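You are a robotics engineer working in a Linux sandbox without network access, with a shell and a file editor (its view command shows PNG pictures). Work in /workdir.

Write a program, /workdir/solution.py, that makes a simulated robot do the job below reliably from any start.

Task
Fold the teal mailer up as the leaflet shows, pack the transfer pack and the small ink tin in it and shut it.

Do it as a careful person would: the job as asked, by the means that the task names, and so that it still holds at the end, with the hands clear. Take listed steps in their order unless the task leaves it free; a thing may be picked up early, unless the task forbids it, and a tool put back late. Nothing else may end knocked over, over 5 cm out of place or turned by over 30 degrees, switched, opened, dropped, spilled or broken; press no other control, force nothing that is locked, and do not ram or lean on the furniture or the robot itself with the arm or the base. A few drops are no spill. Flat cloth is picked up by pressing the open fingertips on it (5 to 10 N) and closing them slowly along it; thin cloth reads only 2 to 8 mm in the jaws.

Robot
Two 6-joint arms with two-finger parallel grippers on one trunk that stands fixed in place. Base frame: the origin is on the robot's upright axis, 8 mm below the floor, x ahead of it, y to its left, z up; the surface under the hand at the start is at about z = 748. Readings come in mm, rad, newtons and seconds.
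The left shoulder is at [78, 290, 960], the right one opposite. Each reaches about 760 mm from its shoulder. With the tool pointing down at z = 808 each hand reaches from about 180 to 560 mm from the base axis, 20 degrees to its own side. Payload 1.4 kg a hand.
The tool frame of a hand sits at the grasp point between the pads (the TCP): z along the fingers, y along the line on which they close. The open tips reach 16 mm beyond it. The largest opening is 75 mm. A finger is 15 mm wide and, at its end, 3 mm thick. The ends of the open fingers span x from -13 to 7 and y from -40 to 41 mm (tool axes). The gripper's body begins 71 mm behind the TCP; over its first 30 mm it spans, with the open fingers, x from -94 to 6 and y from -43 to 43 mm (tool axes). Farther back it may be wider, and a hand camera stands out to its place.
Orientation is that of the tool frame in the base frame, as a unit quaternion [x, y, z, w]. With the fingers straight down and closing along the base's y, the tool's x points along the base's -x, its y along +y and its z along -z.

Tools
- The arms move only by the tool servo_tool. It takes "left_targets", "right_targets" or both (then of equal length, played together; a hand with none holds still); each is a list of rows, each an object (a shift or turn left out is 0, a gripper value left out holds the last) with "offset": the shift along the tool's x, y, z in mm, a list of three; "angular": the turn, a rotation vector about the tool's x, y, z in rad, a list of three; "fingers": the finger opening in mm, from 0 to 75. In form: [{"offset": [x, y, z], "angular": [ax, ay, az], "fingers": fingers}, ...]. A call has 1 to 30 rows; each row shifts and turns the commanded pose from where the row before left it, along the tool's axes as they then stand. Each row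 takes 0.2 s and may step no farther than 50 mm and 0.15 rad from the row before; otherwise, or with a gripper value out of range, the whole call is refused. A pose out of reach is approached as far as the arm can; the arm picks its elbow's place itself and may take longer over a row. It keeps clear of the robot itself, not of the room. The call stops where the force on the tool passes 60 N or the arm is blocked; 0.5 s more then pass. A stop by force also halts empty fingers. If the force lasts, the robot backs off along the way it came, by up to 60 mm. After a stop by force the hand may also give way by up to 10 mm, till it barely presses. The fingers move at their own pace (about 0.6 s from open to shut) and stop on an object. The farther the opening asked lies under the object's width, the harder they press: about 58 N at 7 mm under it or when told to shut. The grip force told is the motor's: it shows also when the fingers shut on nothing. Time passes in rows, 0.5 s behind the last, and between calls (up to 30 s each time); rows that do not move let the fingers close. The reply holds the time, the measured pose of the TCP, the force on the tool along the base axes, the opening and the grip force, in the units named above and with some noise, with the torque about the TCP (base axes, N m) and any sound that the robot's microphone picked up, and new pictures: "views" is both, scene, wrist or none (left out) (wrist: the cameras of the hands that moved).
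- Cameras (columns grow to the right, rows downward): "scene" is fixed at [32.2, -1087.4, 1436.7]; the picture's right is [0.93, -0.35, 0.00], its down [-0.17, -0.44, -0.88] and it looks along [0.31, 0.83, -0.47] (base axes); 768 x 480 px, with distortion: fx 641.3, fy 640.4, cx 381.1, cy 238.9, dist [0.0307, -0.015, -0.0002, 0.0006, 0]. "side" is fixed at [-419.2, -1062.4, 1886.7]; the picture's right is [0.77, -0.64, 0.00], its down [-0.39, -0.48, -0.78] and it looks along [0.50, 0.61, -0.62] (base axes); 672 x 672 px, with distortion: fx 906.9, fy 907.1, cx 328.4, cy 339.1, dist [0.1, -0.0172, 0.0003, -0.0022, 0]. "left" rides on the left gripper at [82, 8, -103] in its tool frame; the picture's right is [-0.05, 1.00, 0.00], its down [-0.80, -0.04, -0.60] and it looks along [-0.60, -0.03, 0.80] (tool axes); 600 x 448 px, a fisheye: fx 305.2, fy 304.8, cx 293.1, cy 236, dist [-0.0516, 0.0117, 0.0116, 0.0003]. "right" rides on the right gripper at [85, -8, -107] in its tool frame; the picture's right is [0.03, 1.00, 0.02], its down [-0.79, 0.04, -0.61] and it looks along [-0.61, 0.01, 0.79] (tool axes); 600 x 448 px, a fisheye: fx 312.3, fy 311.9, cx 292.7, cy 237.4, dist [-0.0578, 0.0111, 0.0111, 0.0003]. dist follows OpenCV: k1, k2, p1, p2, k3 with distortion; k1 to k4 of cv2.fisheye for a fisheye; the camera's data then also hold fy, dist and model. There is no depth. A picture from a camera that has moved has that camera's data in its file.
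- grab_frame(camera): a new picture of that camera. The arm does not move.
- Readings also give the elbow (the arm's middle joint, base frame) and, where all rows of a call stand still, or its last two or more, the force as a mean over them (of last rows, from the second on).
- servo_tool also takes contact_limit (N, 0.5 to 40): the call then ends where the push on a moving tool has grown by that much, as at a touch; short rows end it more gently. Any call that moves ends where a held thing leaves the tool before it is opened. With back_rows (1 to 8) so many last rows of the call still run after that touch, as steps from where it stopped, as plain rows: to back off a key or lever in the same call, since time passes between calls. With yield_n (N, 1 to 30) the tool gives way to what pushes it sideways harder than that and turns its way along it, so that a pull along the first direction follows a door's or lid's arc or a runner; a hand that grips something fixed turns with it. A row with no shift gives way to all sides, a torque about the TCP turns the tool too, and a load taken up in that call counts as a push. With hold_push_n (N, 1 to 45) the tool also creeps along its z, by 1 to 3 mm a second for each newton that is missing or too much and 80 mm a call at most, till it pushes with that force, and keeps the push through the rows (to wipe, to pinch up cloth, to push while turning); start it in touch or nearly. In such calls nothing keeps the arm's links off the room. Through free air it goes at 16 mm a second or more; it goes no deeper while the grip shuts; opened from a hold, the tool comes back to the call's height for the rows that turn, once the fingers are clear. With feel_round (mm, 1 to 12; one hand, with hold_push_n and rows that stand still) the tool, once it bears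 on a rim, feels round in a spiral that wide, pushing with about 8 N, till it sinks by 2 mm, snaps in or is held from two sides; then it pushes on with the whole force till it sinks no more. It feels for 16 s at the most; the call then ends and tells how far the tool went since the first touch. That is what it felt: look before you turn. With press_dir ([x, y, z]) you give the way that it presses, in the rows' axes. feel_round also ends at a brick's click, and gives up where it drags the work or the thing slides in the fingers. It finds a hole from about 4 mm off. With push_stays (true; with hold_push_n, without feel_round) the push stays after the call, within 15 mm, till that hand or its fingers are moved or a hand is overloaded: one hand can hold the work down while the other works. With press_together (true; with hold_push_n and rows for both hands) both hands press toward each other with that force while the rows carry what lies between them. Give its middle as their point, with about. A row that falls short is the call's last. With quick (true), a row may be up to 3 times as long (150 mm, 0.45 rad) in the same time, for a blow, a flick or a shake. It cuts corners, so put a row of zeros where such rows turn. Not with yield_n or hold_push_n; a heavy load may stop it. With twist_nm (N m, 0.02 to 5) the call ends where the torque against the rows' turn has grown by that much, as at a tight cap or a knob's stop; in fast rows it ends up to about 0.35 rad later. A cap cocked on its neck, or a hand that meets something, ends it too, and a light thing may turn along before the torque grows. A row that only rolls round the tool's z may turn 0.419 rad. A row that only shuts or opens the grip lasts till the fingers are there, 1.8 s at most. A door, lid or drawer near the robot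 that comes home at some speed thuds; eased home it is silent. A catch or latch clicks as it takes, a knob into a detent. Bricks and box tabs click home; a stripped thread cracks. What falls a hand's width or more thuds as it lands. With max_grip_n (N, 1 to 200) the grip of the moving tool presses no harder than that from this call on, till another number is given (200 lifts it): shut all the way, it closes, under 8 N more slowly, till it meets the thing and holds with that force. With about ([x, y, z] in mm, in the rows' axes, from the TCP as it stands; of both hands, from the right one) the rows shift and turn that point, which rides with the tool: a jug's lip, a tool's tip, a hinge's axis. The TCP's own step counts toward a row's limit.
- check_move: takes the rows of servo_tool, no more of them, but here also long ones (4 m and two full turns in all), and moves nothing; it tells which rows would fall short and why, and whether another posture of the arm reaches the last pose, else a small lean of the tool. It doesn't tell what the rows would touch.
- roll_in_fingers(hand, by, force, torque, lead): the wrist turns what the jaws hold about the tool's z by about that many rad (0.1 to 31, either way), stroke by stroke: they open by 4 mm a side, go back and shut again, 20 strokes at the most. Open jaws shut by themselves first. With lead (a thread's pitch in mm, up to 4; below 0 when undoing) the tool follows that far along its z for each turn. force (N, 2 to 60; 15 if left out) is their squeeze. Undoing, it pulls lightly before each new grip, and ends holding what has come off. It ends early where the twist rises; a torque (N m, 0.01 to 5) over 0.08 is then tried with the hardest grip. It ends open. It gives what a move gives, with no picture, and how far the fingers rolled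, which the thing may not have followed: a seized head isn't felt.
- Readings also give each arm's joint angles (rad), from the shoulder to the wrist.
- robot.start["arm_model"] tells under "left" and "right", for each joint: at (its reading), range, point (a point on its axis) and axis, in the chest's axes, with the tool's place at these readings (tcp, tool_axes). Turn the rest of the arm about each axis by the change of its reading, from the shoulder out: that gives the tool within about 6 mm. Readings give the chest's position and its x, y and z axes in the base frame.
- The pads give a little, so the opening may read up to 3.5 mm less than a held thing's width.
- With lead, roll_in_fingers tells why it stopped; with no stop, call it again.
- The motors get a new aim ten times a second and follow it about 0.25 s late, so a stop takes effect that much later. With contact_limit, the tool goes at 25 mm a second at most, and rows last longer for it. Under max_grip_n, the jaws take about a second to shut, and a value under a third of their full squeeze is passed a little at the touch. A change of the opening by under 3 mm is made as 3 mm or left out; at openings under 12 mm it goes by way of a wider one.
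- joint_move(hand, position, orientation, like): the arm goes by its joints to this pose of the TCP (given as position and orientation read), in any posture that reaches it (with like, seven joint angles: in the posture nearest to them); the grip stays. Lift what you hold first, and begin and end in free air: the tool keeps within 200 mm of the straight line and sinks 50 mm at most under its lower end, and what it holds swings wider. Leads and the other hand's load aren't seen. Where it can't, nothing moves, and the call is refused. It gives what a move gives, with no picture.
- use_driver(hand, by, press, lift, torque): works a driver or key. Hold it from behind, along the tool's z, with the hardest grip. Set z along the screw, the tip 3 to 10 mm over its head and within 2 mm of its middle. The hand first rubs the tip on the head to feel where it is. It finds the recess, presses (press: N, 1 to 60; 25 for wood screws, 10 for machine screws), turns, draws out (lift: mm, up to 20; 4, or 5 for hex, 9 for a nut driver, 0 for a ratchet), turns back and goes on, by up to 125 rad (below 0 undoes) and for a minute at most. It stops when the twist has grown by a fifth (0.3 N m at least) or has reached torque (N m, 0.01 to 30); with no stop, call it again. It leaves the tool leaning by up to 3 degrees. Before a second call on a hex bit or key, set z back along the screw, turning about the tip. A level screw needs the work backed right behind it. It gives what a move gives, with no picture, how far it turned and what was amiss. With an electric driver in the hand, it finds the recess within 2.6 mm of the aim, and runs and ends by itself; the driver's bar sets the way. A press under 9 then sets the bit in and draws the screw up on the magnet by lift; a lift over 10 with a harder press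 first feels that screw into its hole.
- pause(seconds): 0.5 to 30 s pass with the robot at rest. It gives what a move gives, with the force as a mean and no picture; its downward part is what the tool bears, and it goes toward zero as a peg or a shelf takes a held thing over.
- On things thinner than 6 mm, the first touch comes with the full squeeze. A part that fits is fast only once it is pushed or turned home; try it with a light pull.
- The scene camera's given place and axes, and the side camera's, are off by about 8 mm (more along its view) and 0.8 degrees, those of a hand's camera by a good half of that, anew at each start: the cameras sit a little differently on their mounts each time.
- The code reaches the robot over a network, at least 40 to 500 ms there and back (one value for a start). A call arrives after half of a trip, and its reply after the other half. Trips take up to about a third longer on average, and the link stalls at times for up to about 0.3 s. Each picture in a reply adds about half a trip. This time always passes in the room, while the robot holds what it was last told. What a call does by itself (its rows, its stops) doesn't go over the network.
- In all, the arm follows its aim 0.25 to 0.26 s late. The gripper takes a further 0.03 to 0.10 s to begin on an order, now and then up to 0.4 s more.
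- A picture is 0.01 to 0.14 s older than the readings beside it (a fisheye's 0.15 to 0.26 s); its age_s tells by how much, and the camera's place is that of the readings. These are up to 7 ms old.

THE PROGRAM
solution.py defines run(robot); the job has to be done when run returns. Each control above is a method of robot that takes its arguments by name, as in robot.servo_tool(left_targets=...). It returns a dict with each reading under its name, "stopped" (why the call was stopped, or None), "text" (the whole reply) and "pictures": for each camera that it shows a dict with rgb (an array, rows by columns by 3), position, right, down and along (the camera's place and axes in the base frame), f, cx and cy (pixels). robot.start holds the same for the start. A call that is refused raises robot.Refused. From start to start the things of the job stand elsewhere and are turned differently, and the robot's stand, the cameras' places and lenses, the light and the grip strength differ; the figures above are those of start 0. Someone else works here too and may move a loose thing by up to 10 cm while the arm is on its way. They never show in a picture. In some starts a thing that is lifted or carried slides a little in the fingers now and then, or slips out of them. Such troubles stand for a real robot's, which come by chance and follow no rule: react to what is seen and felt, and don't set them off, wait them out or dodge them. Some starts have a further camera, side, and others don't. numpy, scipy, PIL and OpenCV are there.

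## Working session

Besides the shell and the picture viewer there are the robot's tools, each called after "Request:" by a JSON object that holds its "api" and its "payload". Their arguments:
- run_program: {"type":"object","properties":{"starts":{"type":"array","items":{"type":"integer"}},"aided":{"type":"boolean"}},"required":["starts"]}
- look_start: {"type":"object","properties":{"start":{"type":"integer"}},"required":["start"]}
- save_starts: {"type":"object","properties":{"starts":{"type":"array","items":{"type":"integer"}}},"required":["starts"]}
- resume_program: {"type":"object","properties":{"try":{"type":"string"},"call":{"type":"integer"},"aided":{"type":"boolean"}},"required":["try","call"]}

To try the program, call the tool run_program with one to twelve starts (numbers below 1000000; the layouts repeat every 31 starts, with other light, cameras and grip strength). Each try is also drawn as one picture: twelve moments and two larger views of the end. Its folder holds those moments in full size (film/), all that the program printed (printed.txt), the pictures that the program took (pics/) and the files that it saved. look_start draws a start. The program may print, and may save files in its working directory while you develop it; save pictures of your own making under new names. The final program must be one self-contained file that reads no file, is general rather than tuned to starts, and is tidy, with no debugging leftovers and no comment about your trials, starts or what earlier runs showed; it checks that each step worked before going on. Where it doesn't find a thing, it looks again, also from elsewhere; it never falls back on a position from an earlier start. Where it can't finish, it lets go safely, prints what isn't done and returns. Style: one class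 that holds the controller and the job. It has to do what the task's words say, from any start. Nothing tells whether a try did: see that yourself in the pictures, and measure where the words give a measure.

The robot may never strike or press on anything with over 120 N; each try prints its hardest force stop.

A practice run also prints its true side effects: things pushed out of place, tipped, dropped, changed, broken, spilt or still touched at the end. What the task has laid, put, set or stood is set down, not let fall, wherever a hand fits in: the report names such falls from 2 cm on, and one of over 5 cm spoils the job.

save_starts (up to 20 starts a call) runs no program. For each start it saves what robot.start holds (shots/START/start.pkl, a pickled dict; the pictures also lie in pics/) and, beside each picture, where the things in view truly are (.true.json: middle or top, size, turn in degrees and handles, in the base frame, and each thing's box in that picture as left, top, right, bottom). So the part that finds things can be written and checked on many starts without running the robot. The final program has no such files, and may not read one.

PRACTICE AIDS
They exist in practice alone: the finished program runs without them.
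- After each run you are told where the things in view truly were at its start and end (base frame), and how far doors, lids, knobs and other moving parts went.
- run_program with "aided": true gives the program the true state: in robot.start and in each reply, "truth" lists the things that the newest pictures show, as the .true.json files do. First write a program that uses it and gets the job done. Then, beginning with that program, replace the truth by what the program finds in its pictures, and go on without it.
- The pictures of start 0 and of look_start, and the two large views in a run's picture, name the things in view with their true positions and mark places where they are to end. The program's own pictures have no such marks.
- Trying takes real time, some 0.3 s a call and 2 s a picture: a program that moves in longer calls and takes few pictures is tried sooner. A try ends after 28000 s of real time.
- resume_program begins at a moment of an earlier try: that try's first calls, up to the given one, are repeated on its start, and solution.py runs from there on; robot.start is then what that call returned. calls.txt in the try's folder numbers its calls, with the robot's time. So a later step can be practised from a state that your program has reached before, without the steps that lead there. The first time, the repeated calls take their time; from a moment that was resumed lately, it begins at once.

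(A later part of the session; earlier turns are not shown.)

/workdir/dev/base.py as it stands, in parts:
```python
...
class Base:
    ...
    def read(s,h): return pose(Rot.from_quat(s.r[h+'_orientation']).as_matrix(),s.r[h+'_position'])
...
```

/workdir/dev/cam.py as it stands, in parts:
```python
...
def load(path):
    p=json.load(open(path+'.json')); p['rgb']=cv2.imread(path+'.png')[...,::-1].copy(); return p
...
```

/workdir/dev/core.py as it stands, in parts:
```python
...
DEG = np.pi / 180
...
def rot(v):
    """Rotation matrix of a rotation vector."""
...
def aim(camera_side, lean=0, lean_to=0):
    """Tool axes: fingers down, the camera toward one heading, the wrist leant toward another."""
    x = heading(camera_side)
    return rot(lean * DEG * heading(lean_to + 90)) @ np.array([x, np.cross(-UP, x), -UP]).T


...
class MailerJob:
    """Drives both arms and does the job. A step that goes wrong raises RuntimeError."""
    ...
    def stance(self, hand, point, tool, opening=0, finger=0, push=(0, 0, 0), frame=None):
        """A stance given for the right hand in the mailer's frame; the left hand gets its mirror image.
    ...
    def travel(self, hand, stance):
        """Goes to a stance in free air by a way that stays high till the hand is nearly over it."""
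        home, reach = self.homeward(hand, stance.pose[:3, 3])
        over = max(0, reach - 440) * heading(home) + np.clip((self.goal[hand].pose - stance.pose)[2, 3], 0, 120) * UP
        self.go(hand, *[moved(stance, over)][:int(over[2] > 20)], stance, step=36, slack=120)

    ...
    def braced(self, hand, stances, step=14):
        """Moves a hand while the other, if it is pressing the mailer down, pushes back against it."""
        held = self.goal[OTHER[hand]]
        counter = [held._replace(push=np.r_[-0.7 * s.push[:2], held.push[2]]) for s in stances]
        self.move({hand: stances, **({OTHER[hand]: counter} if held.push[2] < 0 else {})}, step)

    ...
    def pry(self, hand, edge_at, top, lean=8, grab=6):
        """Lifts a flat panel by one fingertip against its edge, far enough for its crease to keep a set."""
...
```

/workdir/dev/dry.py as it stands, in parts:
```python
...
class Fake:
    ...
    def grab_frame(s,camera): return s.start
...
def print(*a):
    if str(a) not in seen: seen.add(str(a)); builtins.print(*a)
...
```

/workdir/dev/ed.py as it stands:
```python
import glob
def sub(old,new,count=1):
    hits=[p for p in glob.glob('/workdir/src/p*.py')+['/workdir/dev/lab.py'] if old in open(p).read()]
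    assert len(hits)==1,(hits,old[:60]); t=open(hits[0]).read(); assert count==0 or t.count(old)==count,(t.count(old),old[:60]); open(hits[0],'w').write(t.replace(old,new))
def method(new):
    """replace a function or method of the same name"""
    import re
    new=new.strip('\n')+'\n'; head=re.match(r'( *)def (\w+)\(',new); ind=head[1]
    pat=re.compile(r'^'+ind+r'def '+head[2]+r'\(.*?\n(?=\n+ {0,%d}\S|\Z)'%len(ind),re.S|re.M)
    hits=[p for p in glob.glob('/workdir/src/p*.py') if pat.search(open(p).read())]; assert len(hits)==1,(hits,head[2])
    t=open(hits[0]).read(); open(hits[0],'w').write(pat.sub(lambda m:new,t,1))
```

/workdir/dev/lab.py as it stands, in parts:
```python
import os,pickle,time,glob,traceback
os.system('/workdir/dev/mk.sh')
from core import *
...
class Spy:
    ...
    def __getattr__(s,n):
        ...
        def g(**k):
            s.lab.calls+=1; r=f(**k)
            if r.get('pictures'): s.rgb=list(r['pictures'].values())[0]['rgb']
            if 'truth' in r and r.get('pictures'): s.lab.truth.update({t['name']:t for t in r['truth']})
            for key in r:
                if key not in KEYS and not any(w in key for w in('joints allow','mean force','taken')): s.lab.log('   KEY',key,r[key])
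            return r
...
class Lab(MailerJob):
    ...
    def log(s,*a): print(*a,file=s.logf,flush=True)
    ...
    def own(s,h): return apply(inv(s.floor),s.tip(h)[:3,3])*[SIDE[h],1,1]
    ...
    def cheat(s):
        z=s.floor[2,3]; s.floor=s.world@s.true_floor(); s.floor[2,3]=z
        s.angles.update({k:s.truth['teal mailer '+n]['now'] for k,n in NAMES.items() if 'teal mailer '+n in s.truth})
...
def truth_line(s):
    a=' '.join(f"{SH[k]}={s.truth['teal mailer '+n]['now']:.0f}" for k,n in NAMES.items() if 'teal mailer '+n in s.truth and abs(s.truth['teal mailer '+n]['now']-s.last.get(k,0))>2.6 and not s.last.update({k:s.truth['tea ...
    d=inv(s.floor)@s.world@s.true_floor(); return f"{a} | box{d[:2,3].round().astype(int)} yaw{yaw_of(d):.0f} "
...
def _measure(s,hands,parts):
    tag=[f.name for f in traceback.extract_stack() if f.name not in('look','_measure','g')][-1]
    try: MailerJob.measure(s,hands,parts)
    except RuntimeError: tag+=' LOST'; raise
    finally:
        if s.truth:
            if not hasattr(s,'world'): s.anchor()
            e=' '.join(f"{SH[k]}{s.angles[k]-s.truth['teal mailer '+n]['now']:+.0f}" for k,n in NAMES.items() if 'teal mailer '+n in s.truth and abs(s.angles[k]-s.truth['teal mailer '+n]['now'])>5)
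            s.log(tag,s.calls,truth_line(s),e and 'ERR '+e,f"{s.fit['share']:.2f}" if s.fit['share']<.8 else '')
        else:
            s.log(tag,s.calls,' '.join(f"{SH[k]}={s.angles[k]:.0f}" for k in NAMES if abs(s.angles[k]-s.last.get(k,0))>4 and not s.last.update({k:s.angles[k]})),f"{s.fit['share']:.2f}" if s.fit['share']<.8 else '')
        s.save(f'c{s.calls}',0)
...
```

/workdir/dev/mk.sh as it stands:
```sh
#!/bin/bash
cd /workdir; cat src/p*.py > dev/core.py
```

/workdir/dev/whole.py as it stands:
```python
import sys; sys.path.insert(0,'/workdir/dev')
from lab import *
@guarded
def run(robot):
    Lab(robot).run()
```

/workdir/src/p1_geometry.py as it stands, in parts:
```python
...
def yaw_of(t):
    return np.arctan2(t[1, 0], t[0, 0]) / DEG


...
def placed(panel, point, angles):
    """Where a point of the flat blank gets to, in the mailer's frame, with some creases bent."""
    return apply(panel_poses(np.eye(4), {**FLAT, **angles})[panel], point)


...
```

Request:
{"api": "run_program", "payload": {"starts": [8,12,20], "aided": true}}

```text
start 8: the program ran to its end; ended at 627 s after 372 calls; force stops 0; side effects: none; picture: runs/075_start8/film.png
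truly, at the start (base frame, mm): teal mailer middle [378.0, -43.0, 740.0], turned -82.0 degrees; transfer pack middle [332.0, 269.0, 748.0], turned -17.0 degrees; teal mailer inside top [382.0, -43.0, 742.0], turned -82.0 degrees; small ink tin middle [333.0, -390.0, 749.0], turned 147.0 degrees; teal mailer left wall top middle [356.0, 125.0, 740.0], turned to 0.0 degrees (shut 90.0, open 0.0); teal mailer left outer wall middle [361.0, 90.0, 740.0], turned to 0.0 degrees (shut 90.0, open 0.0); teal mailer left inner wall middle [352.0, 159.0, 740.0], turned to 0.0 degrees (shut 90.0, open 0.0); teal mailer left front ear middle [271.0, 71.0, 740.0], turned to -0.0 degrees (shut 90.0, open 0.0); teal mailer right front ear middle [304.0, -182.0, 740.0], turned to -0.0 degrees (shut 90.0, open 0.0); teal mailer left back ear middle [453.0, 95.0, 740.0], turned to 0.0 degrees (shut 90.0, open 0.0); teal mailer front wall middle [286.0, -56.0, 740.0], turned to 0.0 degrees (shut 90.0, open 0.0); teal mailer right outer wall middle [396.0, -177.0, 740.0], turned to 0.0 degrees (shut 90.0, open 0.0); teal mailer right wall top middle [401.0, -212.0, 740.0], turned to 0.0 degrees (shut 90.0, open 0.0); teal mailer right inner wall middle [405.0, -246.0, 740.0], turned to 0.0 degrees (shut 90.0, open 0.0); teal mailer back wall middle [471.0, -31.0, 740.0], turned to -0.0 degrees (shut 90.0, open 0.0); teal mailer right back ear middle [486.0, -158.0, 740.0], turned to 0.0 degrees (shut 90.0, open 0.0)
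truly, at the end (base frame, mm): teal mailer middle [389.0, -343.0, 758.0], turned -119.0 degrees; transfer pack middle [317.0, 353.0, 748.0], turned 11.0 degrees; teal mailer inside top [393.0, -345.0, 758.0], turned -119.0 degrees; small ink tin middle [333.0, -390.0, 749.0], turned 147.0 degrees; teal mailer front wall middle [343.0, -315.0, 802.0], turned to 89.2 degrees (shut 90.0, open 0.0); teal mailer left front ear middle [417.0, -235.0, 792.0], turned to 75.2 degrees (shut 90.0, open 0.0); teal mailer right front ear middle [317.0, -418.0, 798.0], turned to 85.3 degrees (shut 90.0, open 0.0); teal mailer left outer wall middle [454.0, -225.0, 754.0], turned to 1.4 degrees (shut 90.0, open 0.0); teal mailer right inner wall middle [326.0, -481.0, 816.0], turned to 75.7 degrees (shut 90.0, open 0.0); teal mailer left wall top middle [471.0, -194.0, 754.0], turned to 0.9 degrees (shut 90.0, open 0.0); teal mailer left back ear middle [515.0, -275.0, 772.0], turned to 43.1 degrees (shut 90.0, open 0.0); teal mailer right outer wall middle [327.0, -460.0, 773.0], turned to 21.5 degrees (shut 90.0, open 0.0); teal mailer left inner wall middle [488.0, -164.0, 755.0], turned to 1.0 degrees (shut 90.0, open 0.0); teal mailer back wall middle [466.0, -385.0, 760.0], turned to 41.6 degrees (shut 90.0, open 0.0); teal mailer right back ear middle [404.0, -466.0, 786.0], turned to 85.9 degrees (shut 90.0, open 0.0); teal mailer right wall top middle [315.0, -489.0, 787.0], turned to 18.4 degrees (shut 90.0, open 0.0)
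truly, parts that move: teal mailer left wall top turns from 90 (shut) to 0 (open) degrees: 0 at the start, 0 to 2 on the way, 0.9 at the end; teal mailer left outer wall turns from 90 (shut) to 0 (open) degrees: 0 at the start, 0 to 4.6 on the way, 1.4 at the end; teal mailer left inner wall turns from 90 (shut) to 0 (open) degrees: 0 at the start, 0 to 1.7 on the way, 1 at the end; teal mailer left front ear turns from 90 (shut) to 0 (open) degrees: -0 at the start, -78.9 to 161.3 on the way, 75.2 at the end; teal mailer right front ear turns from 90 (shut) to 0 (open) degrees: -0 at the start, -78.9 to 161.9 on the way, 85.3 at the end; teal mailer left back ear turns from 90 (shut) to 0 (open) degrees: 0 at the start, 0 to 172 on the way, 43.1 at the end; teal mailer front wall turns from 90 (shut) to 0 (open) degrees: 0 at the start, 0 to 162 on the way, 89.2 at the end; teal mailer right outer wall turns from 90 (shut) to 0 (open) degrees: 0 at the start, 0 to 90.4 on the way, 21.5 at the end
Trying again: the mailer isn't where it was.
Giving up: the mailer was lost from sight. Not done: roll the right wall over the ears; roll the left wall over the ears; put the transfer pack in; put the small ink tin in; shut the lid.

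start 12: the program ran to its end; ended at 640 s after 367 calls; force stops 0; side effects: none; picture: runs/075_start12/film.png
truly, at the start (base frame, mm): teal mailer middle [480.0, 30.0, 739.0], turned -135.0 degrees; transfer pack middle [454.0, 385.0, 748.0], turned 54.0 degrees; teal mailer inside top [482.0, 27.0, 741.0], turned -135.0 degrees; small ink tin middle [559.0, -481.0, 746.0], turned 68.0 degrees; teal mailer right inner wall middle [336.0, -116.0, 739.0], turned to 0.0 degrees (shut 90.0, open 0.0); teal mailer left front ear middle [504.0, 185.0, 739.0], turned to -0.0 degrees (shut 90.0, open 0.0)
truly, at the end (base frame, mm): teal mailer middle [427.0, 4.0, 739.0], turned -86.0 degrees; transfer pack middle [454.0, 385.0, 748.0], turned 54.0 degrees; teal mailer inside top [431.0, 4.0, 741.0], turned -86.0 degrees; small ink tin middle [559.0, -481.0, 746.0], turned 68.0 degrees; teal mailer left front ear middle [340.0, 125.0, 765.0], turned to 1.1 degrees (shut 90.0, open 0.0); teal mailer right front ear middle [364.0, -128.0, 768.0], turned to 13.4 degrees (shut 90.0, open 0.0); teal mailer left inner wall middle [412.0, 207.0, 740.0], turned to -0.0 degrees (shut 90.0, open 0.0); teal mailer left wall top middle [414.0, 173.0, 740.0], turned to -0.0 degrees (shut 90.0, open 0.0); teal mailer right inner wall middle [442.0, -200.0, 740.0], turned to -0.0 degrees (shut 90.0, open 0.0); teal mailer left outer wall middle [417.0, 138.0, 740.0], turned to 0.2 degrees (shut 90.0, open 0.0); teal mailer right wall top middle [440.0, -166.0, 740.0], turned to 1.0 degrees (shut 90.0, open 0.0); teal mailer right outer wall middle [437.0, -131.0, 740.0], turned to 0.0 degrees (shut 90.0, open 0.0); teal mailer left back ear middle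 [509.0, 138.0, 740.0], turned to 0.4 degrees (shut 90.0, open 0.0); teal mailer front wall middle [349.0, -2.0, 766.0], turned to 57.3 degrees (shut 90.0, open 0.0); teal mailer right back ear middle [528.0, -116.0, 740.0], turned to 0.1 degrees (shut 90.0, open 0.0); teal mailer left lid wing middle [605.0, 109.0, 763.0], turned to 90.5 degrees (shut 90.0, open 0.0)
truly, parts that move: teal mailer right inner wall turns from 90 (shut) to 0 (open) degrees: 0 at the start, 0 to 0 on the way, -0 at the end; teal mailer left front ear turns from 90 (shut) to 0 (open) degrees: -0 at the start, -0 to 1.4 on the way, 1.1 at the end; teal mailer right front ear turns from 90 (shut) to 0 (open) degrees: -0 at the start, -0 to 47.6 on the way, 13.4 at the end; teal mailer front wall turns from 90 (shut) to 0 (open) degrees: 0 at the start, 0 to 104.2 on the way, 57.3 at the end; teal mailer right outer wall turns from 90 (shut) to 0 (open) degrees: 0 at the start, -1.5 to 0 on the way, 0 at the end; teal mailer right wall top turns from 90 (shut) to 0 (open) degrees: 0 at the start, 0 to 1.4 on the way, 1 at the end; teal mailer right back ear turns from 90 (shut) to 0 (open) degrees: 0 at the start, 0 to 0.1 on the way, 0.1 at the end; teal mailer left outer wall turns from 90 (shut) to 0 (open) degrees: 0 at the start, 0 to 0.4 on the way, 0.2 at the end
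Trying again: the front wall's ear wasn't caught.
Giving up: it didn't work to raise the front wall. Not done: raise the front wall; turn the left front ear in; turn the right front ear in; turn the left back ear in; turn the right back ear in; roll the right wall over the ears; roll the left wall over the ears; put the transfer pack in; put the small ink tin in; shut the lid.

start 20: the program ran to its end; ended at 474 s after 285 calls; force stops 0; side effects: none; picture: runs/075_start20/film.png
truly, at the start (base frame, mm): teal mailer middle [537.0, 21.0, 749.0], turned 37.0 degrees; transfer pack middle [614.0, 258.0, 756.0], turned -97.0 degrees; teal mailer inside top [535.0, 24.0, 751.0], turned 37.0 degrees; small ink tin middle [340.0, -474.0, 757.0], turned 35.0 degrees; teal mailer tuck flap middle [372.0, 237.0, 749.0], turned to -0.0 degrees (shut 90.0, open 0.0); teal mailer lid middle [425.0, 168.0, 749.0], turned to -0.0 degrees (shut 90.0, open 0.0); teal mailer right lid wing middle [517.0, 238.0, 749.0], turned to 0.0 degrees (shut 90.0, open 0.0); teal mailer left lid wing middle [333.0, 98.0, 749.0], turned to 0.0 degrees (shut 90.0, open 0.0); teal mailer left inner wall middle [375.0, -103.0, 749.0], turned to 0.0 degrees (shut 90.0, open 0.0)
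truly, at the end (base frame, mm): teal mailer middle [448.0, -1.0, 749.0], turned -84.0 degrees; transfer pack middle [505.0, 419.0, 756.0], turned -165.0 degrees; teal mailer inside top [452.0, 0.0, 751.0], turned -84.0 degrees; small ink tin middle [340.0, -474.0, 757.0], turned 35.0 degrees; teal mailer left inner wall middle [426.0, 202.0, 750.0], turned to 0.3 degrees (shut 90.0, open 0.0); teal mailer right front ear middle [370.0, -137.0, 749.0], turned to 0.0 degrees (shut 90.0, open 0.0); teal mailer left wall top middle [430.0, 168.0, 749.0], turned to 0.4 degrees (shut 90.0, open 0.0); teal mailer right inner wall middle [470.0, -204.0, 749.0], turned to 0.0 degrees (shut 90.0, open 0.0); teal mailer left front ear middle [343.0, 116.0, 749.0], turned to 0.3 degrees (shut 90.0, open 0.0); teal mailer right wall top middle [466.0, -170.0, 749.0], turned to 0.0 degrees (shut 90.0, open 0.0); teal mailer left outer wall middle [434.0, 134.0, 749.0], turned to -0.0 degrees (shut 90.0, open 0.0); teal mailer right outer wall middle [462.0, -135.0, 749.0], turned to 0.0 degrees (shut 90.0, open 0.0); teal mailer left back ear middle [526.0, 136.0, 750.0], turned to 0.4 degrees (shut 90.0, open 0.0); teal mailer front wall middle [356.0, -11.0, 749.0], turned to 0.0 degrees (shut 90.0, open 0.0); teal mailer right back ear middle [553.0, -118.0, 749.0], turned to 0.3 degrees (shut 90.0, open 0.0); teal mailer left lid wing middle [620.0, 134.0, 749.0], turned to 0.1 degrees (shut 90.0, open 0.0)
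truly, parts that move: teal mailer tuck flap turns from 90 (shut) to 0 (open) degrees: -0 at the start, -0 to 0.1 on the way, 0.1 at the end; teal mailer lid turns from 90 (shut) to 0 (open) degrees: -0 at the start, -0.1 to 0.1 on the way, 0 at the end; teal mailer right lid wing turns from 90 (shut) to 0 (open) degrees: 0 at the start, 0 to 0.8 on the way, 0.8 at the end; teal mailer left lid wing turns from 90 (shut) to 0 (open) degrees: 0 at the start, 0 to 0.2 on the way, 0.1 at the end; teal mailer left inner wall turns from 90 (shut) to 0 (open) degrees: 0 at the start, 0 to 0.3 on the way, 0.3 at the end; teal mailer left back ear turns from 90 (shut) to 0 (open) degrees: 0 at the start, -1.3 to 1.1 on the way, 0.4 at the end; teal mailer back wall turns from 90 (shut) to 0 (open) degrees: -0 at the start, -0.1 to -0 on the way, -0 at the end; teal mailer left wall top turns from 90 (shut) to 0 (open) degrees: 0 at the start, 0 to 0.4 on the way, 0.4 at the end
Trying again: the right hand can't reach [590. -44. 827.].
Trying again: the right hand can't reach [588. -42. 827.].
Trying again: the right hand can't reach [589. -42. 827.].
Giving up: it didn't work to crease the lid's left wing. Not done: crease the lid's left wing; crease the lid's right wing; raise the front wall; turn the left front ear in; turn the right front ear in; turn the left back ear in; turn the right back ear in; roll the right wall over the ears; roll the left wall over the ears; put the transfer pack in; put the small ink tin in; shut the lid.
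```

```bash
cd /workdir && cat > S <<'E'
#!/usr/bin/env python3
"""compact step log of the last n runs"""
import sys,glob,re,os
a=sys.argv[1] if len(sys.argv)>1 else '1'
for d in (sorted(glob.glob('/workdir/runs/*'))[-int(a):] if a.isdigit() and len(a)<3 else sorted(glob.glob('/workdir/runs/'+a))):
    out=[]
    for l in open(d+'/log.txt'):
        l=re.sub(r' +',' ',l.strip()); l=re.sub(r'\[ ','[',l); l=re.sub(r' yaw-?[01]\b','',l); l=re.sub(r'\| box\[-?[0-3] -?[0-3]\]','',l); l=re.sub(r'(\d)\.([] ])',r'\1\2',l)
        l=re.sub(r'^(attempt|hold|fold_side|raise_front|tuck_in) ','@',l).replace('KEY heard ','').replace('; the commanded pose is now the measured one','').replace('the held thing ','').replace(' hand)',')')
        l=re.sub(r' +',' ',l).strip()
        if re.fullmatch(r'@\d+',l) and len(sys.argv)<3: continue
        out.append(l)
    print('##',d.split('/')[-1],' '.join(out)); print(*open(d+'/printed.txt').readlines()[-1:],open(d+'/err.txt').read() if os.path.exists(d+'/err.txt') else '')
E
chmod +x S; ./S 3
```

```text
## 075_start12 >> calibrate >> crease left wing >> crease left wing >> crease left wing >> crease left wing @180 ERR Lw+94 >> crease right wing @185 Lw=96 >> crease right wing >> crease right wing @229 Lw=92 @246 ERR Rw+92 >> lift_front right @251 ERR Rw+92 TROUBLE 255 the front wall's ear wasn't caught ['lift_front:1332'] find_mailer 264 Rfe=10 | box[0 5] ERR tuck-8 Rw+91 find_mailer 268 ERR tuck-7 Rw+94 >> lift_front right @273 ERR tuck-7 Rw+94 @283 F=23 Rfe=38 ERR tuck-7 Rw+94 >> raise_front right @288 ERR tuck-6 Rw+94 @298 F=44 ERR tuck-6 Rw+94 @304 F=36 Rfe=13 ERR tuck-6 Rw+94 @321 F=53 ERR tuck-6 Rw+94 >> raise_front right @326 ERR tuck-5 Rw+94 @342 F=57 ERR tuck-6 Rw+94 >> raise_front right @347 ERR tuck-6 Rw+94 @363 ERR tuck-6 Rw+94
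Giving up: it didn't work to raise the front wall. Not done: raise the front wall; turn the left front ear in; turn the right front ear in; turn the left back ear in; turn the right back ear in; roll the right wall over the ears; roll the left wall over the ears; put the transfer pack in; put the small ink tin in; shut the lid.
 
## 075_start20 >> calibrate >> crease left wing TROUBLE 198 the right hand can't reach [590 -44 827] ['crease:1314', 'hold:1231', 'plan:819'] find_mailer 207 | box[1 7] find_mailer 211 | box[1 4] ERR F+11 Lfe-7 Rfe-6 >> crease left wing @216 ERR F+8 Lfe-7 @233 ERR F+5 >> crease left wing TROUBLE 233 the right hand can't reach [588 -42 827] ['crease:1314', 'hold:1231', 'plan:819'] find_mailer 242 ERR B+10 lid-9 Rfe-7 find_mailer 246 ERR F+10 Lfe-8 Rfe-8 >> crease left wing TROUBLE 246 the right hand can't reach [589 -42 827] ['crease:1314', 'hold:1231', 'plan:819'] find_mailer 255 | box[1 7] find_mailer 259 | box[1 4] ERR F+10 Lfe-7 >> crease left wing @264 ERR F+7 Lfe-7 @281 ERR F+5
Giving up: it didn't work to crease the lid's left wing. Not done: crease the lid's left wing; crease the lid's right wing; raise the front wall; turn the left front ear in; turn the right front ear in; turn the left back ear in; turn the right back ear in; roll the right wall over the ears; roll the left wall over the ears; put the transfer pack in; put the small ink tin in; shut the lid.
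 
## 075_start8 >> calibrate >> crease left wing @119 ERR Lw+93 >> crease right wing @124 Lw=94 @141 ERR Rw+93 >> lift_front right @146 ERR Rw+93 @156 F=23 Rfe=36 ERR Rw+94 >> raise_front right @161 | box[1 4] ERR Rw+94 @171 F=45 ERR Rw+94 @177 F=36 Rfe=12 ERR Rw+94 @194 F=89 Lfe=-40 Rfe=-40 ERR Rw+94 >> turn_ear left @199 Rw=94 @208 Lfe=6 ERR Lfe-9 >> turn_ear left @213 ERR Lfe-9 @222 Lfe=85 | box[1 4] >> turn_ear right @227 | box[0 4] @236 Rfe=6 | box[0 4] >> turn_ear right @250 Rfe=85 | box[-1 5] >> crease left back ear @255 ERR F-5 @272 Lbe=93 | box[-1 6] ERR F-5 >> crease right back ear @277 | box[0 4] ERR F-7 @294 Rbe=93 | box[1 5] ERR F-6 >> fold_side right @311 B=85 lid=-47 Lbe=88 Rbe=89 | box[-2 7] ERR F-7 lid+6 @324 Rt=36 | box[-1 8] ERR F-8 Ro+40 Rt-22 0.75 KEY stopped in row 11 (right) left the tool @336 Rt=45 Ri=67 | box[-1 6] ERR Ro+52 Rt+8 Ri-8 KEY stopped in row 3 (right) left the tool @LOST 348 Lbe=62 Lfe=68 Rfe=89 Ro=87 Rt=7 Ri=128 | box[122 33] yaw14 ERR Lbe+28 Lfe+18 Rt+68 Ri-24 0.27 TROUBLE 348 the mailer isn't where it was ['fold_side:1477', 'look:1025', '_measure:105', 'measure:1033'] KEY stopped (left) left the tool find_mailer LOST 357 B=38 Lbe=43 Rbe=86 Rfe=86 Ro=24 Ri=101 | box[-13 -110] yaw25 ERR B+48 Lbe+47 Lfe+18 Ro+66 Rt+66 0.15 KEY right hand out of reach, approached as far as the arm can row 3 (row 3: the arm would meet the other arm; short by 17.0 mm and 0.07 rad) find_mailer LOST 363 lid=-45 Lfe=75 Lo=3 Ro=27 Rt=17 Ri=104 | box[127 -42] ERR B+47 Lbe+47 Lfe+11 Ro+63 Rt+58 0.18 find_mailer LOST 368 | box[343 -41] yaw-38 ERR B+47 Lbe+47 Lfe+11 Ro+62 Rt+57 0.00
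Giving up: the mailer was lost from sight. Not done: roll the right wall over the ears; roll the left wall over the ears; put the transfer pack in; put the small ink tin in; shut the lid.
 
```

```bash
cd /workdir
python3 - <<'E'
import sys; sys.path.insert(0,'/workdir/dev')
from ed import *
sub("s.lab.truth.update({t['name']:t for t in r['truth']})","s.lab.truth.update({t['name']:{**t,'call':s.lab.calls} for t in r['truth']})")
sub("if 'teal mailer '+n in s.truth and abs(s.angles[k]-","if 'teal mailer '+n in s.truth and s.truth['teal mailer '+n].get('call',0)>=s.calls-1 and abs(s.angles[k]-")
E
cat > /tmp/a.py <<'E'
import sys; sys.path.insert(0,'/workdir/dev')
from lab import *
for r in '12','20','8':
    for f in sorted(glob.glob(f'/workdir/runs/075_start{r}/c*.pkl'),key=lambda f:int(f.split('/c')[-1][:-4]))[:4]:
        d=pickle.load(open(f,'rb')); m=d['truth']['teal mailer']; print(r,f.split('/')[-1],d['floor'][:3,3],round(yaw_of(d['floor']),1),d['target'][:2,3],m['centre'],m['yaw'])
E
python3 /tmp/a.py
```

```text
12 c92.pkl [400.5  -3.6 743.1] -93.7 [390.   0.] [420.0, -5.0, 740.0] -94.0
12 c97.pkl [399.9  -2.5 743.1] -93.7 [390.   0.] [420.0, -5.0, 740.0] -94.0
12 c114.pkl [400.   -3.  743.1] -93.5 [390.   0.] [421.0, -4.0, 740.0] -94.0
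12 c119.pkl [399.2  -3.7 743.1] -93.8 [390.   0.] [421.0, -4.0, 740.0] -94.0
20 c198.pkl [425.3  -5.1 749. ] -84.2 [414.   0.] [448.0, -1.0, 749.0] -84.0
20 c207.pkl [418.6  -5.2 749. ] -84.2 [414.   0.] [448.0, -1.0, 749.0] -84.0
20 c211.pkl [421.1  -4.6 749. ] -84.1 [414.   0.] [448.0, -1.0, 749.0] -84.0
20 c216.pkl [422.9  -5.  749. ] -84.0 [414.   0.] [448.0, -1.0, 749.0] -84.0
8 c97.pkl [386.7   1.4 743.2] -87.6 [390.   0.] [394.0, 3.0, 741.0] -88.0
8 c102.pkl [387.3   3.  743.2] -87.6 [390.   0.] [394.0, 3.0, 741.0] -88.0
8 c119.pkl [386.4   1.7 743.2] -87.5 [390.   0.] [394.0, 3.0, 741.0] -88.0
8 c124.pkl [386.8   0.3 743.2] -87.4 [390.   0.] [394.0, 3.0, 741.0] -88.0
```

```bash
cd /workdir && cat >> dev/lab.py <<'E'
def stepwise(name):
    """split the moves made directly by a method into one move a stance"""
    go=MailerJob.go
    def g(s,hand,*st,**k):
        if sys._getframe(1).f_code.co_name!=name: return go(s,hand,*st,**k)
        for x in st: go(s,hand,x,**k)
    Lab.go=g
E
cat > solution.py <<'E'
import sys; sys.path.insert(0,'/workdir/dev')
from lab import *
stepwise('pry')
@guarded
def run(robot):
    R,L='right','left'
    s=Lab(robot,'075_start12/c97'); s.auto=('left',); s.show=(2,3,6,7,8,9,10,11); s.zoom=260
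    s.pry(L,lambda a:placed('right wing',(146.5,192,0),{'right wing':a}),75,30)
E
python3 dev/dry.py 2>&1 | grep -v card
```

```text
8 dry done
```

Request:
{"api": "resume_program", "payload": {"try": "075_start12", "call": 97, "aided": true}}

```text
start 12: the program ran to its end; ended at 185 s after 28 calls; force stops 0; side effects: order box lid is still touched; picture: runs/076_start12/film.png
truly, at the start (base frame, mm): teal mailer middle [480.0, 30.0, 739.0], turned -135.0 degrees; transfer pack middle [454.0, 385.0, 748.0], turned 54.0 degrees; teal mailer inside top [482.0, 27.0, 741.0], turned -135.0 degrees; small ink tin middle [559.0, -481.0, 746.0], turned 68.0 degrees; teal mailer right inner wall middle [336.0, -116.0, 739.0], turned to 0.0 degrees (shut 90.0, open 0.0); teal mailer left front ear middle [504.0, 185.0, 739.0], turned to -0.0 degrees (shut 90.0, open 0.0)
truly, at the end (base frame, mm): teal mailer middle [420.0, -5.0, 740.0], turned -94.0 degrees; transfer pack middle [454.0, 385.0, 748.0], turned 54.0 degrees; teal mailer inside top [424.0, -5.0, 741.0], turned -94.0 degrees; small ink tin middle [559.0, -481.0, 746.0], turned 68.0 degrees; teal mailer left lid wing middle [613.0, 99.0, 740.0], turned to 0.1 degrees (shut 90.0, open 0.0); teal mailer right lid wing middle [598.0, -131.0, 740.0], turned to 0.1 degrees (shut 90.0, open 0.0); teal mailer lid middle [605.0, -16.0, 739.0], turned to 0.0 degrees (shut 90.0, open 0.0); teal mailer back wall middle [513.0, -10.0, 740.0], turned to -0.1 degrees (shut 90.0, open 0.0); teal mailer right back ear middle [504.0, -137.0, 740.0], turned to 0.1 degrees (shut 90.0, open 0.0); teal mailer left back ear middle [520.0, 117.0, 740.0], turned to 0.0 degrees (shut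 90.0, open 0.0); teal mailer tuck flap middle [692.0, -21.0, 740.0], turned to 0.0 degrees (shut 90.0, open 0.0); teal mailer right outer wall middle [412.0, -139.0, 740.0], turned to 0.0 degrees (shut 90.0, open 0.0); teal mailer right wall top middle [410.0, -174.0, 740.0], turned to 0.0 degrees (shut 90.0, open 0.0); teal mailer left outer wall middle [429.0, 130.0, 740.0], turned to -0.0 degrees (shut 90.0, open 0.0); teal mailer left wall top middle [431.0, 165.0, 740.0], turned to 0.0 degrees (shut 90.0, open 0.0); teal mailer left inner wall middle [433.0, 199.0, 740.0], turned to 0.0 degrees (shut 90.0, open 0.0)
truly, parts that move: teal mailer right inner wall turns from 90 (shut) to 0 (open) degrees: 0 at the start, 0 to 0 on the way, 0 at the end; teal mailer left front ear turns from 90 (shut) to 0 (open) degrees: -0 at the start, -0 to 1.4 on the way, 1.4 at the end; teal mailer right front ear turns from 90 (shut) to 0 (open) degrees: -0 at the start, -0 to -0 on the way, 0 at the end; teal mailer front wall turns from 90 (shut) to 0 (open) degrees: 0 at the start, 0 to 0 on the way, 0 at the end; teal mailer right outer wall turns from 90 (shut) to 0 (open) degrees: 0 at the start, 0 to 0 on the way, 0 at the end; teal mailer right wall top turns from 90 (shut) to 0 (open) degrees: 0 at the start, 0 to 0 on the way, 0 at the end; teal mailer right back ear turns from 90 (shut) to 0 (open) degrees: 0 at the start, 0 to 0.1 on the way, 0.1 at the end; teal mailer left outer wall turns from 90 (shut) to 0 (open) degrees: 0 at the start, 0 to 0 on the way, -0 at the end
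```

```bash
cd /workdir && ./L
```

```text
076_start12
1 g | | box[1 1 0] l[122 193 34] e[1 1 2] f[1 -9 1] w60 r[58 155 -1] e[2 -6 -4] f[1 -1 21]
2 g | | box[1 1 0] l[122 191 7] e[1 -1 2] f[0 2 0] w60 r[58 155 -1] e[2 -6 -4] f[1 -1 22]
3 g | | box[1 1 0] l[123 190 4] e[2 -2 2] f[0 4 6] w60 r[58 155 -1] e[2 -6 -4] f[0 -1 21]
4 g | | box[1 1 0] l[120 190 4] e[3 -2 2] f[2 -3 0] w60 r[58 155 -1] e[2 -6 -4] f[3 -2 22]
5 g | | box[1 1 0] l[113 188 4] e[-4 -4 2] f[3 -5 3] w60 g1 r[58 155 -1] e[2 -6 -4] f[1 -1 22]
6 g | | box[1 1 0] l[111 188 5] e[-6 -4 3] f[6 -2 2] w60 g2 r[58 155 -1] e[2 -6 -4] f[1 -1 22]
7 g | | box[1 1 0] l[111 189 5] e[-6 -3 3] f[3 4 0] w60 g2 r[58 155 -1] e[2 -6 -4] f[2 -2 22]
8 g | Lw=4 | box[1 1 0] l[111 189 11] e[-5 -3 -3] f[4 2 -3] w60 g2 r[58 155 -1] e[2 -6 -4] f[1 -1 23]
9 g | Lw=0 | box[1 1 0] l[75 188 35] e[-37 -4 11] f[-2 8 -1] w60 r[58 155 -1] e[2 -6 -4] f[2 -1 22]
10 g | | box[1 1 0] l[72 188 48] e[-29 -4 7] f[0 0 0] w60 r[58 155 -1] e[2 -6 -4] f[1 -1 22]
11 g | | box[1 1 0] l[56 181 47] e[-21 -11 -8] f[3 -8 0] w60 r[58 155 -1] e[2 -6 -4] f[2 -1 21]
12 g | | box[1 1 0] l[60 183 47] e[-16 -9 -8] f[2 -6 1] w60 r[58 155 -1] e[2 -6 -4] f[1 -2 21]
13 g | | box[1 1 0] l[102 191 40] e[1 -1 -1] f[-2 6 0] w60 r[58 155 -1] e[2 -6 -4] f[2 -1 22]
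14 g | | box[1 1 0] l[121 190 30] e[2 -2 -2] f[-1 6 -2] w60 r[58 155 -1] e[2 -6 -4] f[1 -1 22]
```

View /workdir/v/m.png

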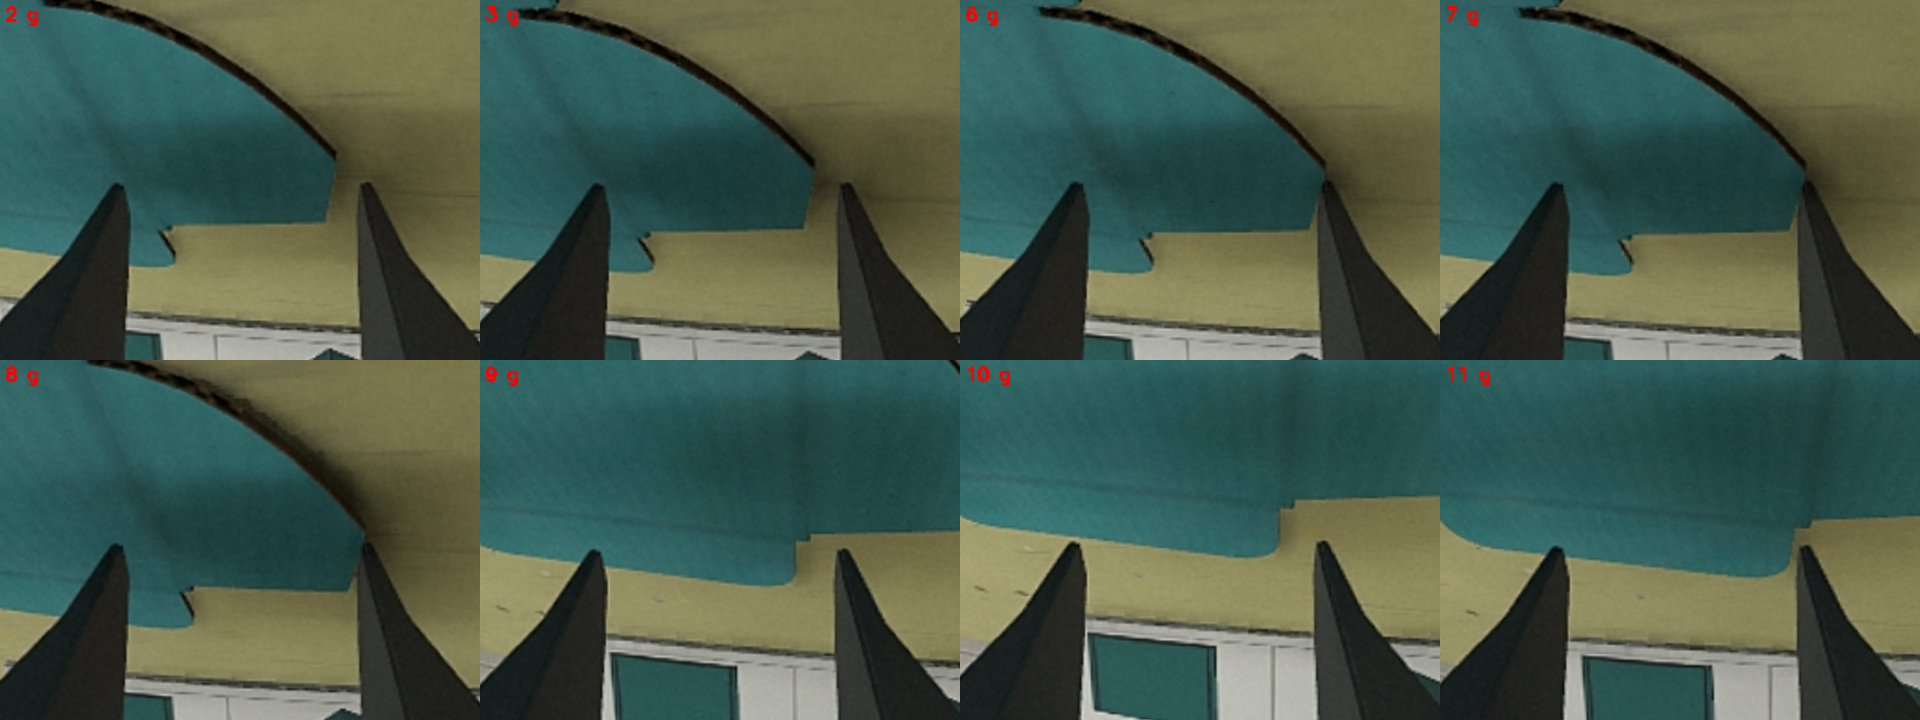

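```bash
cd /workdir && cat > solution.py <<'E'
import sys; sys.path.insert(0,'/workdir/dev')
from lab import *
def trial(s,hand,grab,tilt,lean,y=196):
    def at(angle, out=0, rise=0, inward=0, down=0):
        point = placed('right wing',(146.5,y,0),{'right wing':angle}) + (out, 0, rise - 1.2)
        return s.stance(hand, point, rot([0, tilt * DEG, 0]) @ aim(-90, lean, -90), 60, -1, (-inward * grab / 6, 0, -down))
    s.travel(hand, at(0, 4, 30))
    s.go(hand, at(0, 4, 3), at(0, 4, down=2), step=10)
    s.braced(hand, [*[at(0, inward=f, down=2) for f in (2, 4, 6)], at(0, inward=6, down=1), at(8,inward=6), at(16,inward=5.5,down=0)])
    if not hasattr(s,'dry'):
        s.robot.grab_frame(camera=hand); s.log(grab,tilt,lean,'->',s.truth[f'teal mailer {hand} lid wing']['now'],'g',s.reply[hand+'_grasp_force'],s.own(hand).round(),truth_line(s).split('|')[1]); s.cheat()
    s.braced(hand,[at(10),at(10,8,5)])
@guarded
def run(robot):
    R,L='right','left'
    s=Lab(robot,'075_start12/c97')
    for g in 6,8,10:
        for tilt in 5,8,12: trial(s,L,g,tilt,30)
E
python3 dev/dry.py 2>&1 | grep -v card
```

```text
8 dry done
```

Request:
{"api": "resume_program", "payload": {"try": "075_start12", "call": 97, "aided": true}}

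```text
start 12: the program ran to its end; ended at 225 s after 45 calls; force stops 0; side effects: order box lid is still touched; picture: runs/077_start12/film.png
truly, at the start (base frame, mm): teal mailer middle [480.0, 30.0, 739.0], turned -135.0 degrees; transfer pack middle [454.0, 385.0, 748.0], turned 54.0 degrees; teal mailer inside top [482.0, 27.0, 741.0], turned -135.0 degrees; small ink tin middle [559.0, -481.0, 746.0], turned 68.0 degrees; teal mailer right inner wall middle [336.0, -116.0, 739.0], turned to 0.0 degrees (shut 90.0, open 0.0); teal mailer left front ear middle [504.0, 185.0, 739.0], turned to -0.0 degrees (shut 90.0, open 0.0)
truly, at the end (base frame, mm): teal mailer middle [421.0, -4.0, 740.0], turned -94.0 degrees; transfer pack middle [454.0, 385.0, 748.0], turned 54.0 degrees; teal mailer inside top [425.0, -5.0, 741.0], turned -94.0 degrees; small ink tin middle [559.0, -481.0, 746.0], turned 68.0 degrees; teal mailer left lid wing middle [613.0, 99.0, 740.0], turned to 1.0 degrees (shut 90.0, open 0.0); teal mailer right lid wing middle [598.0, -131.0, 740.0], turned to 0.1 degrees (shut 90.0, open 0.0); teal mailer lid middle [605.0, -16.0, 739.0], turned to 0.0 degrees (shut 90.0, open 0.0); teal mailer back wall middle [514.0, -10.0, 739.0], turned to -0.0 degrees (shut 90.0, open 0.0); teal mailer right back ear middle [504.0, -137.0, 740.0], turned to 0.1 degrees (shut 90.0, open 0.0); teal mailer left back ear middle [520.0, 117.0, 740.0], turned to 0.0 degrees (shut 90.0, open 0.0); teal mailer tuck flap middle [692.0, -21.0, 740.0], turned to 0.0 degrees (shut 90.0, open 0.0); teal mailer right outer wall middle [412.0, -139.0, 739.0], turned to 0.0 degrees (shut 90.0, open 0.0); teal mailer right wall top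 middle [410.0, -174.0, 740.0], turned to 0.0 degrees (shut 90.0, open 0.0); teal mailer left outer wall middle [429.0, 130.0, 740.0], turned to -0.0 degrees (shut 90.0, open 0.0); teal mailer left wall top middle [431.0, 165.0, 740.0], turned to 0.0 degrees (shut 90.0, open 0.0); teal mailer left inner wall middle [433.0, 199.0, 740.0], turned to -0.0 degrees (shut 90.0, open 0.0)
truly, parts that move: teal mailer right inner wall turns from 90 (shut) to 0 (open) degrees: 0 at the start, 0 to 0 on the way, 0 at the end; teal mailer left front ear turns from 90 (shut) to 0 (open) degrees: -0 at the start, -0 to 1.4 on the way, 1.4 at the end; teal mailer right lid wing turns from 90 (shut) to 0 (open) degrees: 0.1 at the start, 0.1 to 0.1 on the way, 0.1 at the end; teal mailer lid turns from 90 (shut) to 0 (open) degrees: 0 at the start, 0 to 0 on the way, 0 at the end; teal mailer back wall turns from 90 (shut) to 0 (open) degrees: -0 at the start, -0 to -0 on the way, -0 at the end; teal mailer right back ear turns from 90 (shut) to 0 (open) degrees: 0.1 at the start, 0.1 to 0.1 on the way, 0.1 at the end; teal mailer tuck flap turns from 90 (shut) to 0 (open) degrees: 0 at the start, 0 to 0 on the way, 0 at the end; teal mailer right outer wall turns from 90 (shut) to 0 (open) degrees: 0 at the start, 0 to 0 on the way, 0 at the end
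```

```bash
cd /workdir && ./L
```

```text
077_start12
6 5 30 -> 7.7 g 1.4 [111 193 13] box[1 1] 
6 8 30 -> 10.2 g 1.6 [112 192 16] box[0 0] 
6 12 30 -> 8.7 g 2.4 [112 195 18] box[-1 0] 
8 5 30 -> 6.4 g 2.5 [110 194 12] box[0 0] 
8 8 30 -> 4.7 g 2.0 [110 194 12] box[0 0] 
8 12 30 -> 7.1 g 2.9 [111 195 16] box[0 0] 
10 5 30 -> 10.3 g 2.7 [108 193 15] box[0 0] 
10 8 30 -> 4.2 g 3.0 [109 192 11] box[0 1] 
10 12 30 -> 5.8 g 3.1 [110 194 15] box[0 0] 
```

```bash
cd /workdir && sed -i 's/at(8,inward=6), at(16,inward=5.5,down=0)\])/at(12,inward=6), at(24,inward=6,down=-1)])/; s/for g in 6,8,10:/for g in 6,9,12:/; s/for tilt in 5,8,12:/for tilt in 3,7,12:/' solution.py
```

```text
(no output)
```

Request:
{"api": "resume_program", "payload": {"try": "075_start12", "call": 97, "aided": true}}

```text
start 12: the program ran to its end; ended at 228 s after 45 calls; force stops 0; side effects: order box lid is still touched; picture: runs/078_start12/film.png
truly, at the start (base frame, mm): teal mailer middle [480.0, 30.0, 739.0], turned -135.0 degrees; transfer pack middle [454.0, 385.0, 748.0], turned 54.0 degrees; teal mailer inside top [482.0, 27.0, 741.0], turned -135.0 degrees; small ink tin middle [559.0, -481.0, 746.0], turned 68.0 degrees; teal mailer right inner wall middle [336.0, -116.0, 739.0], turned to 0.0 degrees (shut 90.0, open 0.0); teal mailer left front ear middle [504.0, 185.0, 739.0], turned to -0.0 degrees (shut 90.0, open 0.0)
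truly, at the end (base frame, mm): teal mailer middle [420.0, -5.0, 740.0], turned -93.0 degrees; transfer pack middle [454.0, 385.0, 748.0], turned 54.0 degrees; teal mailer inside top [424.0, -5.0, 741.0], turned -93.0 degrees; small ink tin middle [559.0, -481.0, 746.0], turned 68.0 degrees; teal mailer left lid wing middle [611.0, 94.0, 756.0], turned to 43.3 degrees (shut 90.0, open 0.0); teal mailer right lid wing middle [599.0, -130.0, 740.0], turned to 0.2 degrees (shut 90.0, open 0.0); teal mailer lid middle [604.0, -15.0, 739.0], turned to 0.0 degrees (shut 90.0, open 0.0); teal mailer back wall middle [513.0, -10.0, 740.0], turned to -0.1 degrees (shut 90.0, open 0.0); teal mailer right back ear middle [504.0, -137.0, 740.0], turned to 0.2 degrees (shut 90.0, open 0.0); teal mailer left back ear middle [518.0, 117.0, 740.0], turned to 0.0 degrees (shut 90.0, open 0.0); teal mailer tuck flap middle [692.0, -20.0, 740.0], turned to 0.0 degrees (shut 90.0, open 0.0); teal mailer right outer wall middle [412.0, -140.0, 740.0], turned to 0.0 degrees (shut 90.0, open 0.0); teal mailer left outer wall middle [427.0, 130.0, 740.0], turned to -0.0 degrees (shut 90.0, open 0.0); teal mailer right wall top middle [411.0, -175.0, 740.0], turned to 0.0 degrees (shut 90.0, open 0.0); teal mailer left wall top middle [429.0, 164.0, 740.0], turned to 0.0 degrees (shut 90.0, open 0.0); teal mailer left inner wall middle [431.0, 199.0, 740.0], turned to -0.0 degrees (shut 90.0, open 0.0)
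truly, parts that move: teal mailer right inner wall turns from 90 (shut) to 0 (open) degrees: 0 at the start, 0 to 0 on the way, 0 at the end; teal mailer left front ear turns from 90 (shut) to 0 (open) degrees: -0 at the start, -0 to 1.4 on the way, 1.4 at the end; teal mailer right lid wing turns from 90 (shut) to 0 (open) degrees: 0.1 at the start, 0.1 to 0.2 on the way, 0.2 at the end; teal mailer lid turns from 90 (shut) to 0 (open) degrees: 0 at the start, 0 to 0.1 on the way, 0 at the end; teal mailer back wall turns from 90 (shut) to 0 (open) degrees: -0 at the start, -0.1 to -0 on the way, -0.1 at the end; teal mailer right back ear turns from 90 (shut) to 0 (open) degrees: 0.1 at the start, 0.1 to 0.2 on the way, 0.2 at the end; teal mailer tuck flap turns from 90 (shut) to 0 (open) degrees: 0 at the start, 0 to 0 on the way, 0 at the end; teal mailer right outer wall turns from 90 (shut) to 0 (open) degrees: 0 at the start, 0 to 0 on the way, 0 at the end
```

```bash
cd /workdir && ./L
```

```text
078_start12
6 3 30 -> 13.3 g 1.5 [109 193 18] box[1 1] 
6 7 30 -> 0.1 g 0.1 [74 195 37] box[-1 0] 
6 12 30 -> 0.0 g 0.0 [99 193 28] box[0 0] 
9 3 30 -> 18.8 g 2.9 [106 195 21] box[0 0] 
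9 7 30 -> 22.0 g 2.9 [106 192 23] box[0 0] 
9 12 30 -> 58.0 g 2.3 [98 197 37] box[0 1] 
12 3 30 -> 83.1 g 1.2 [62 184 19] box[1 -1] yaw1 
12 7 30 -> 79.3 g 1.4 [61 181 20] box[0 0] 
12 12 30 -> 74.4 g 1.8 [63 179 22] box[0 0] 
```

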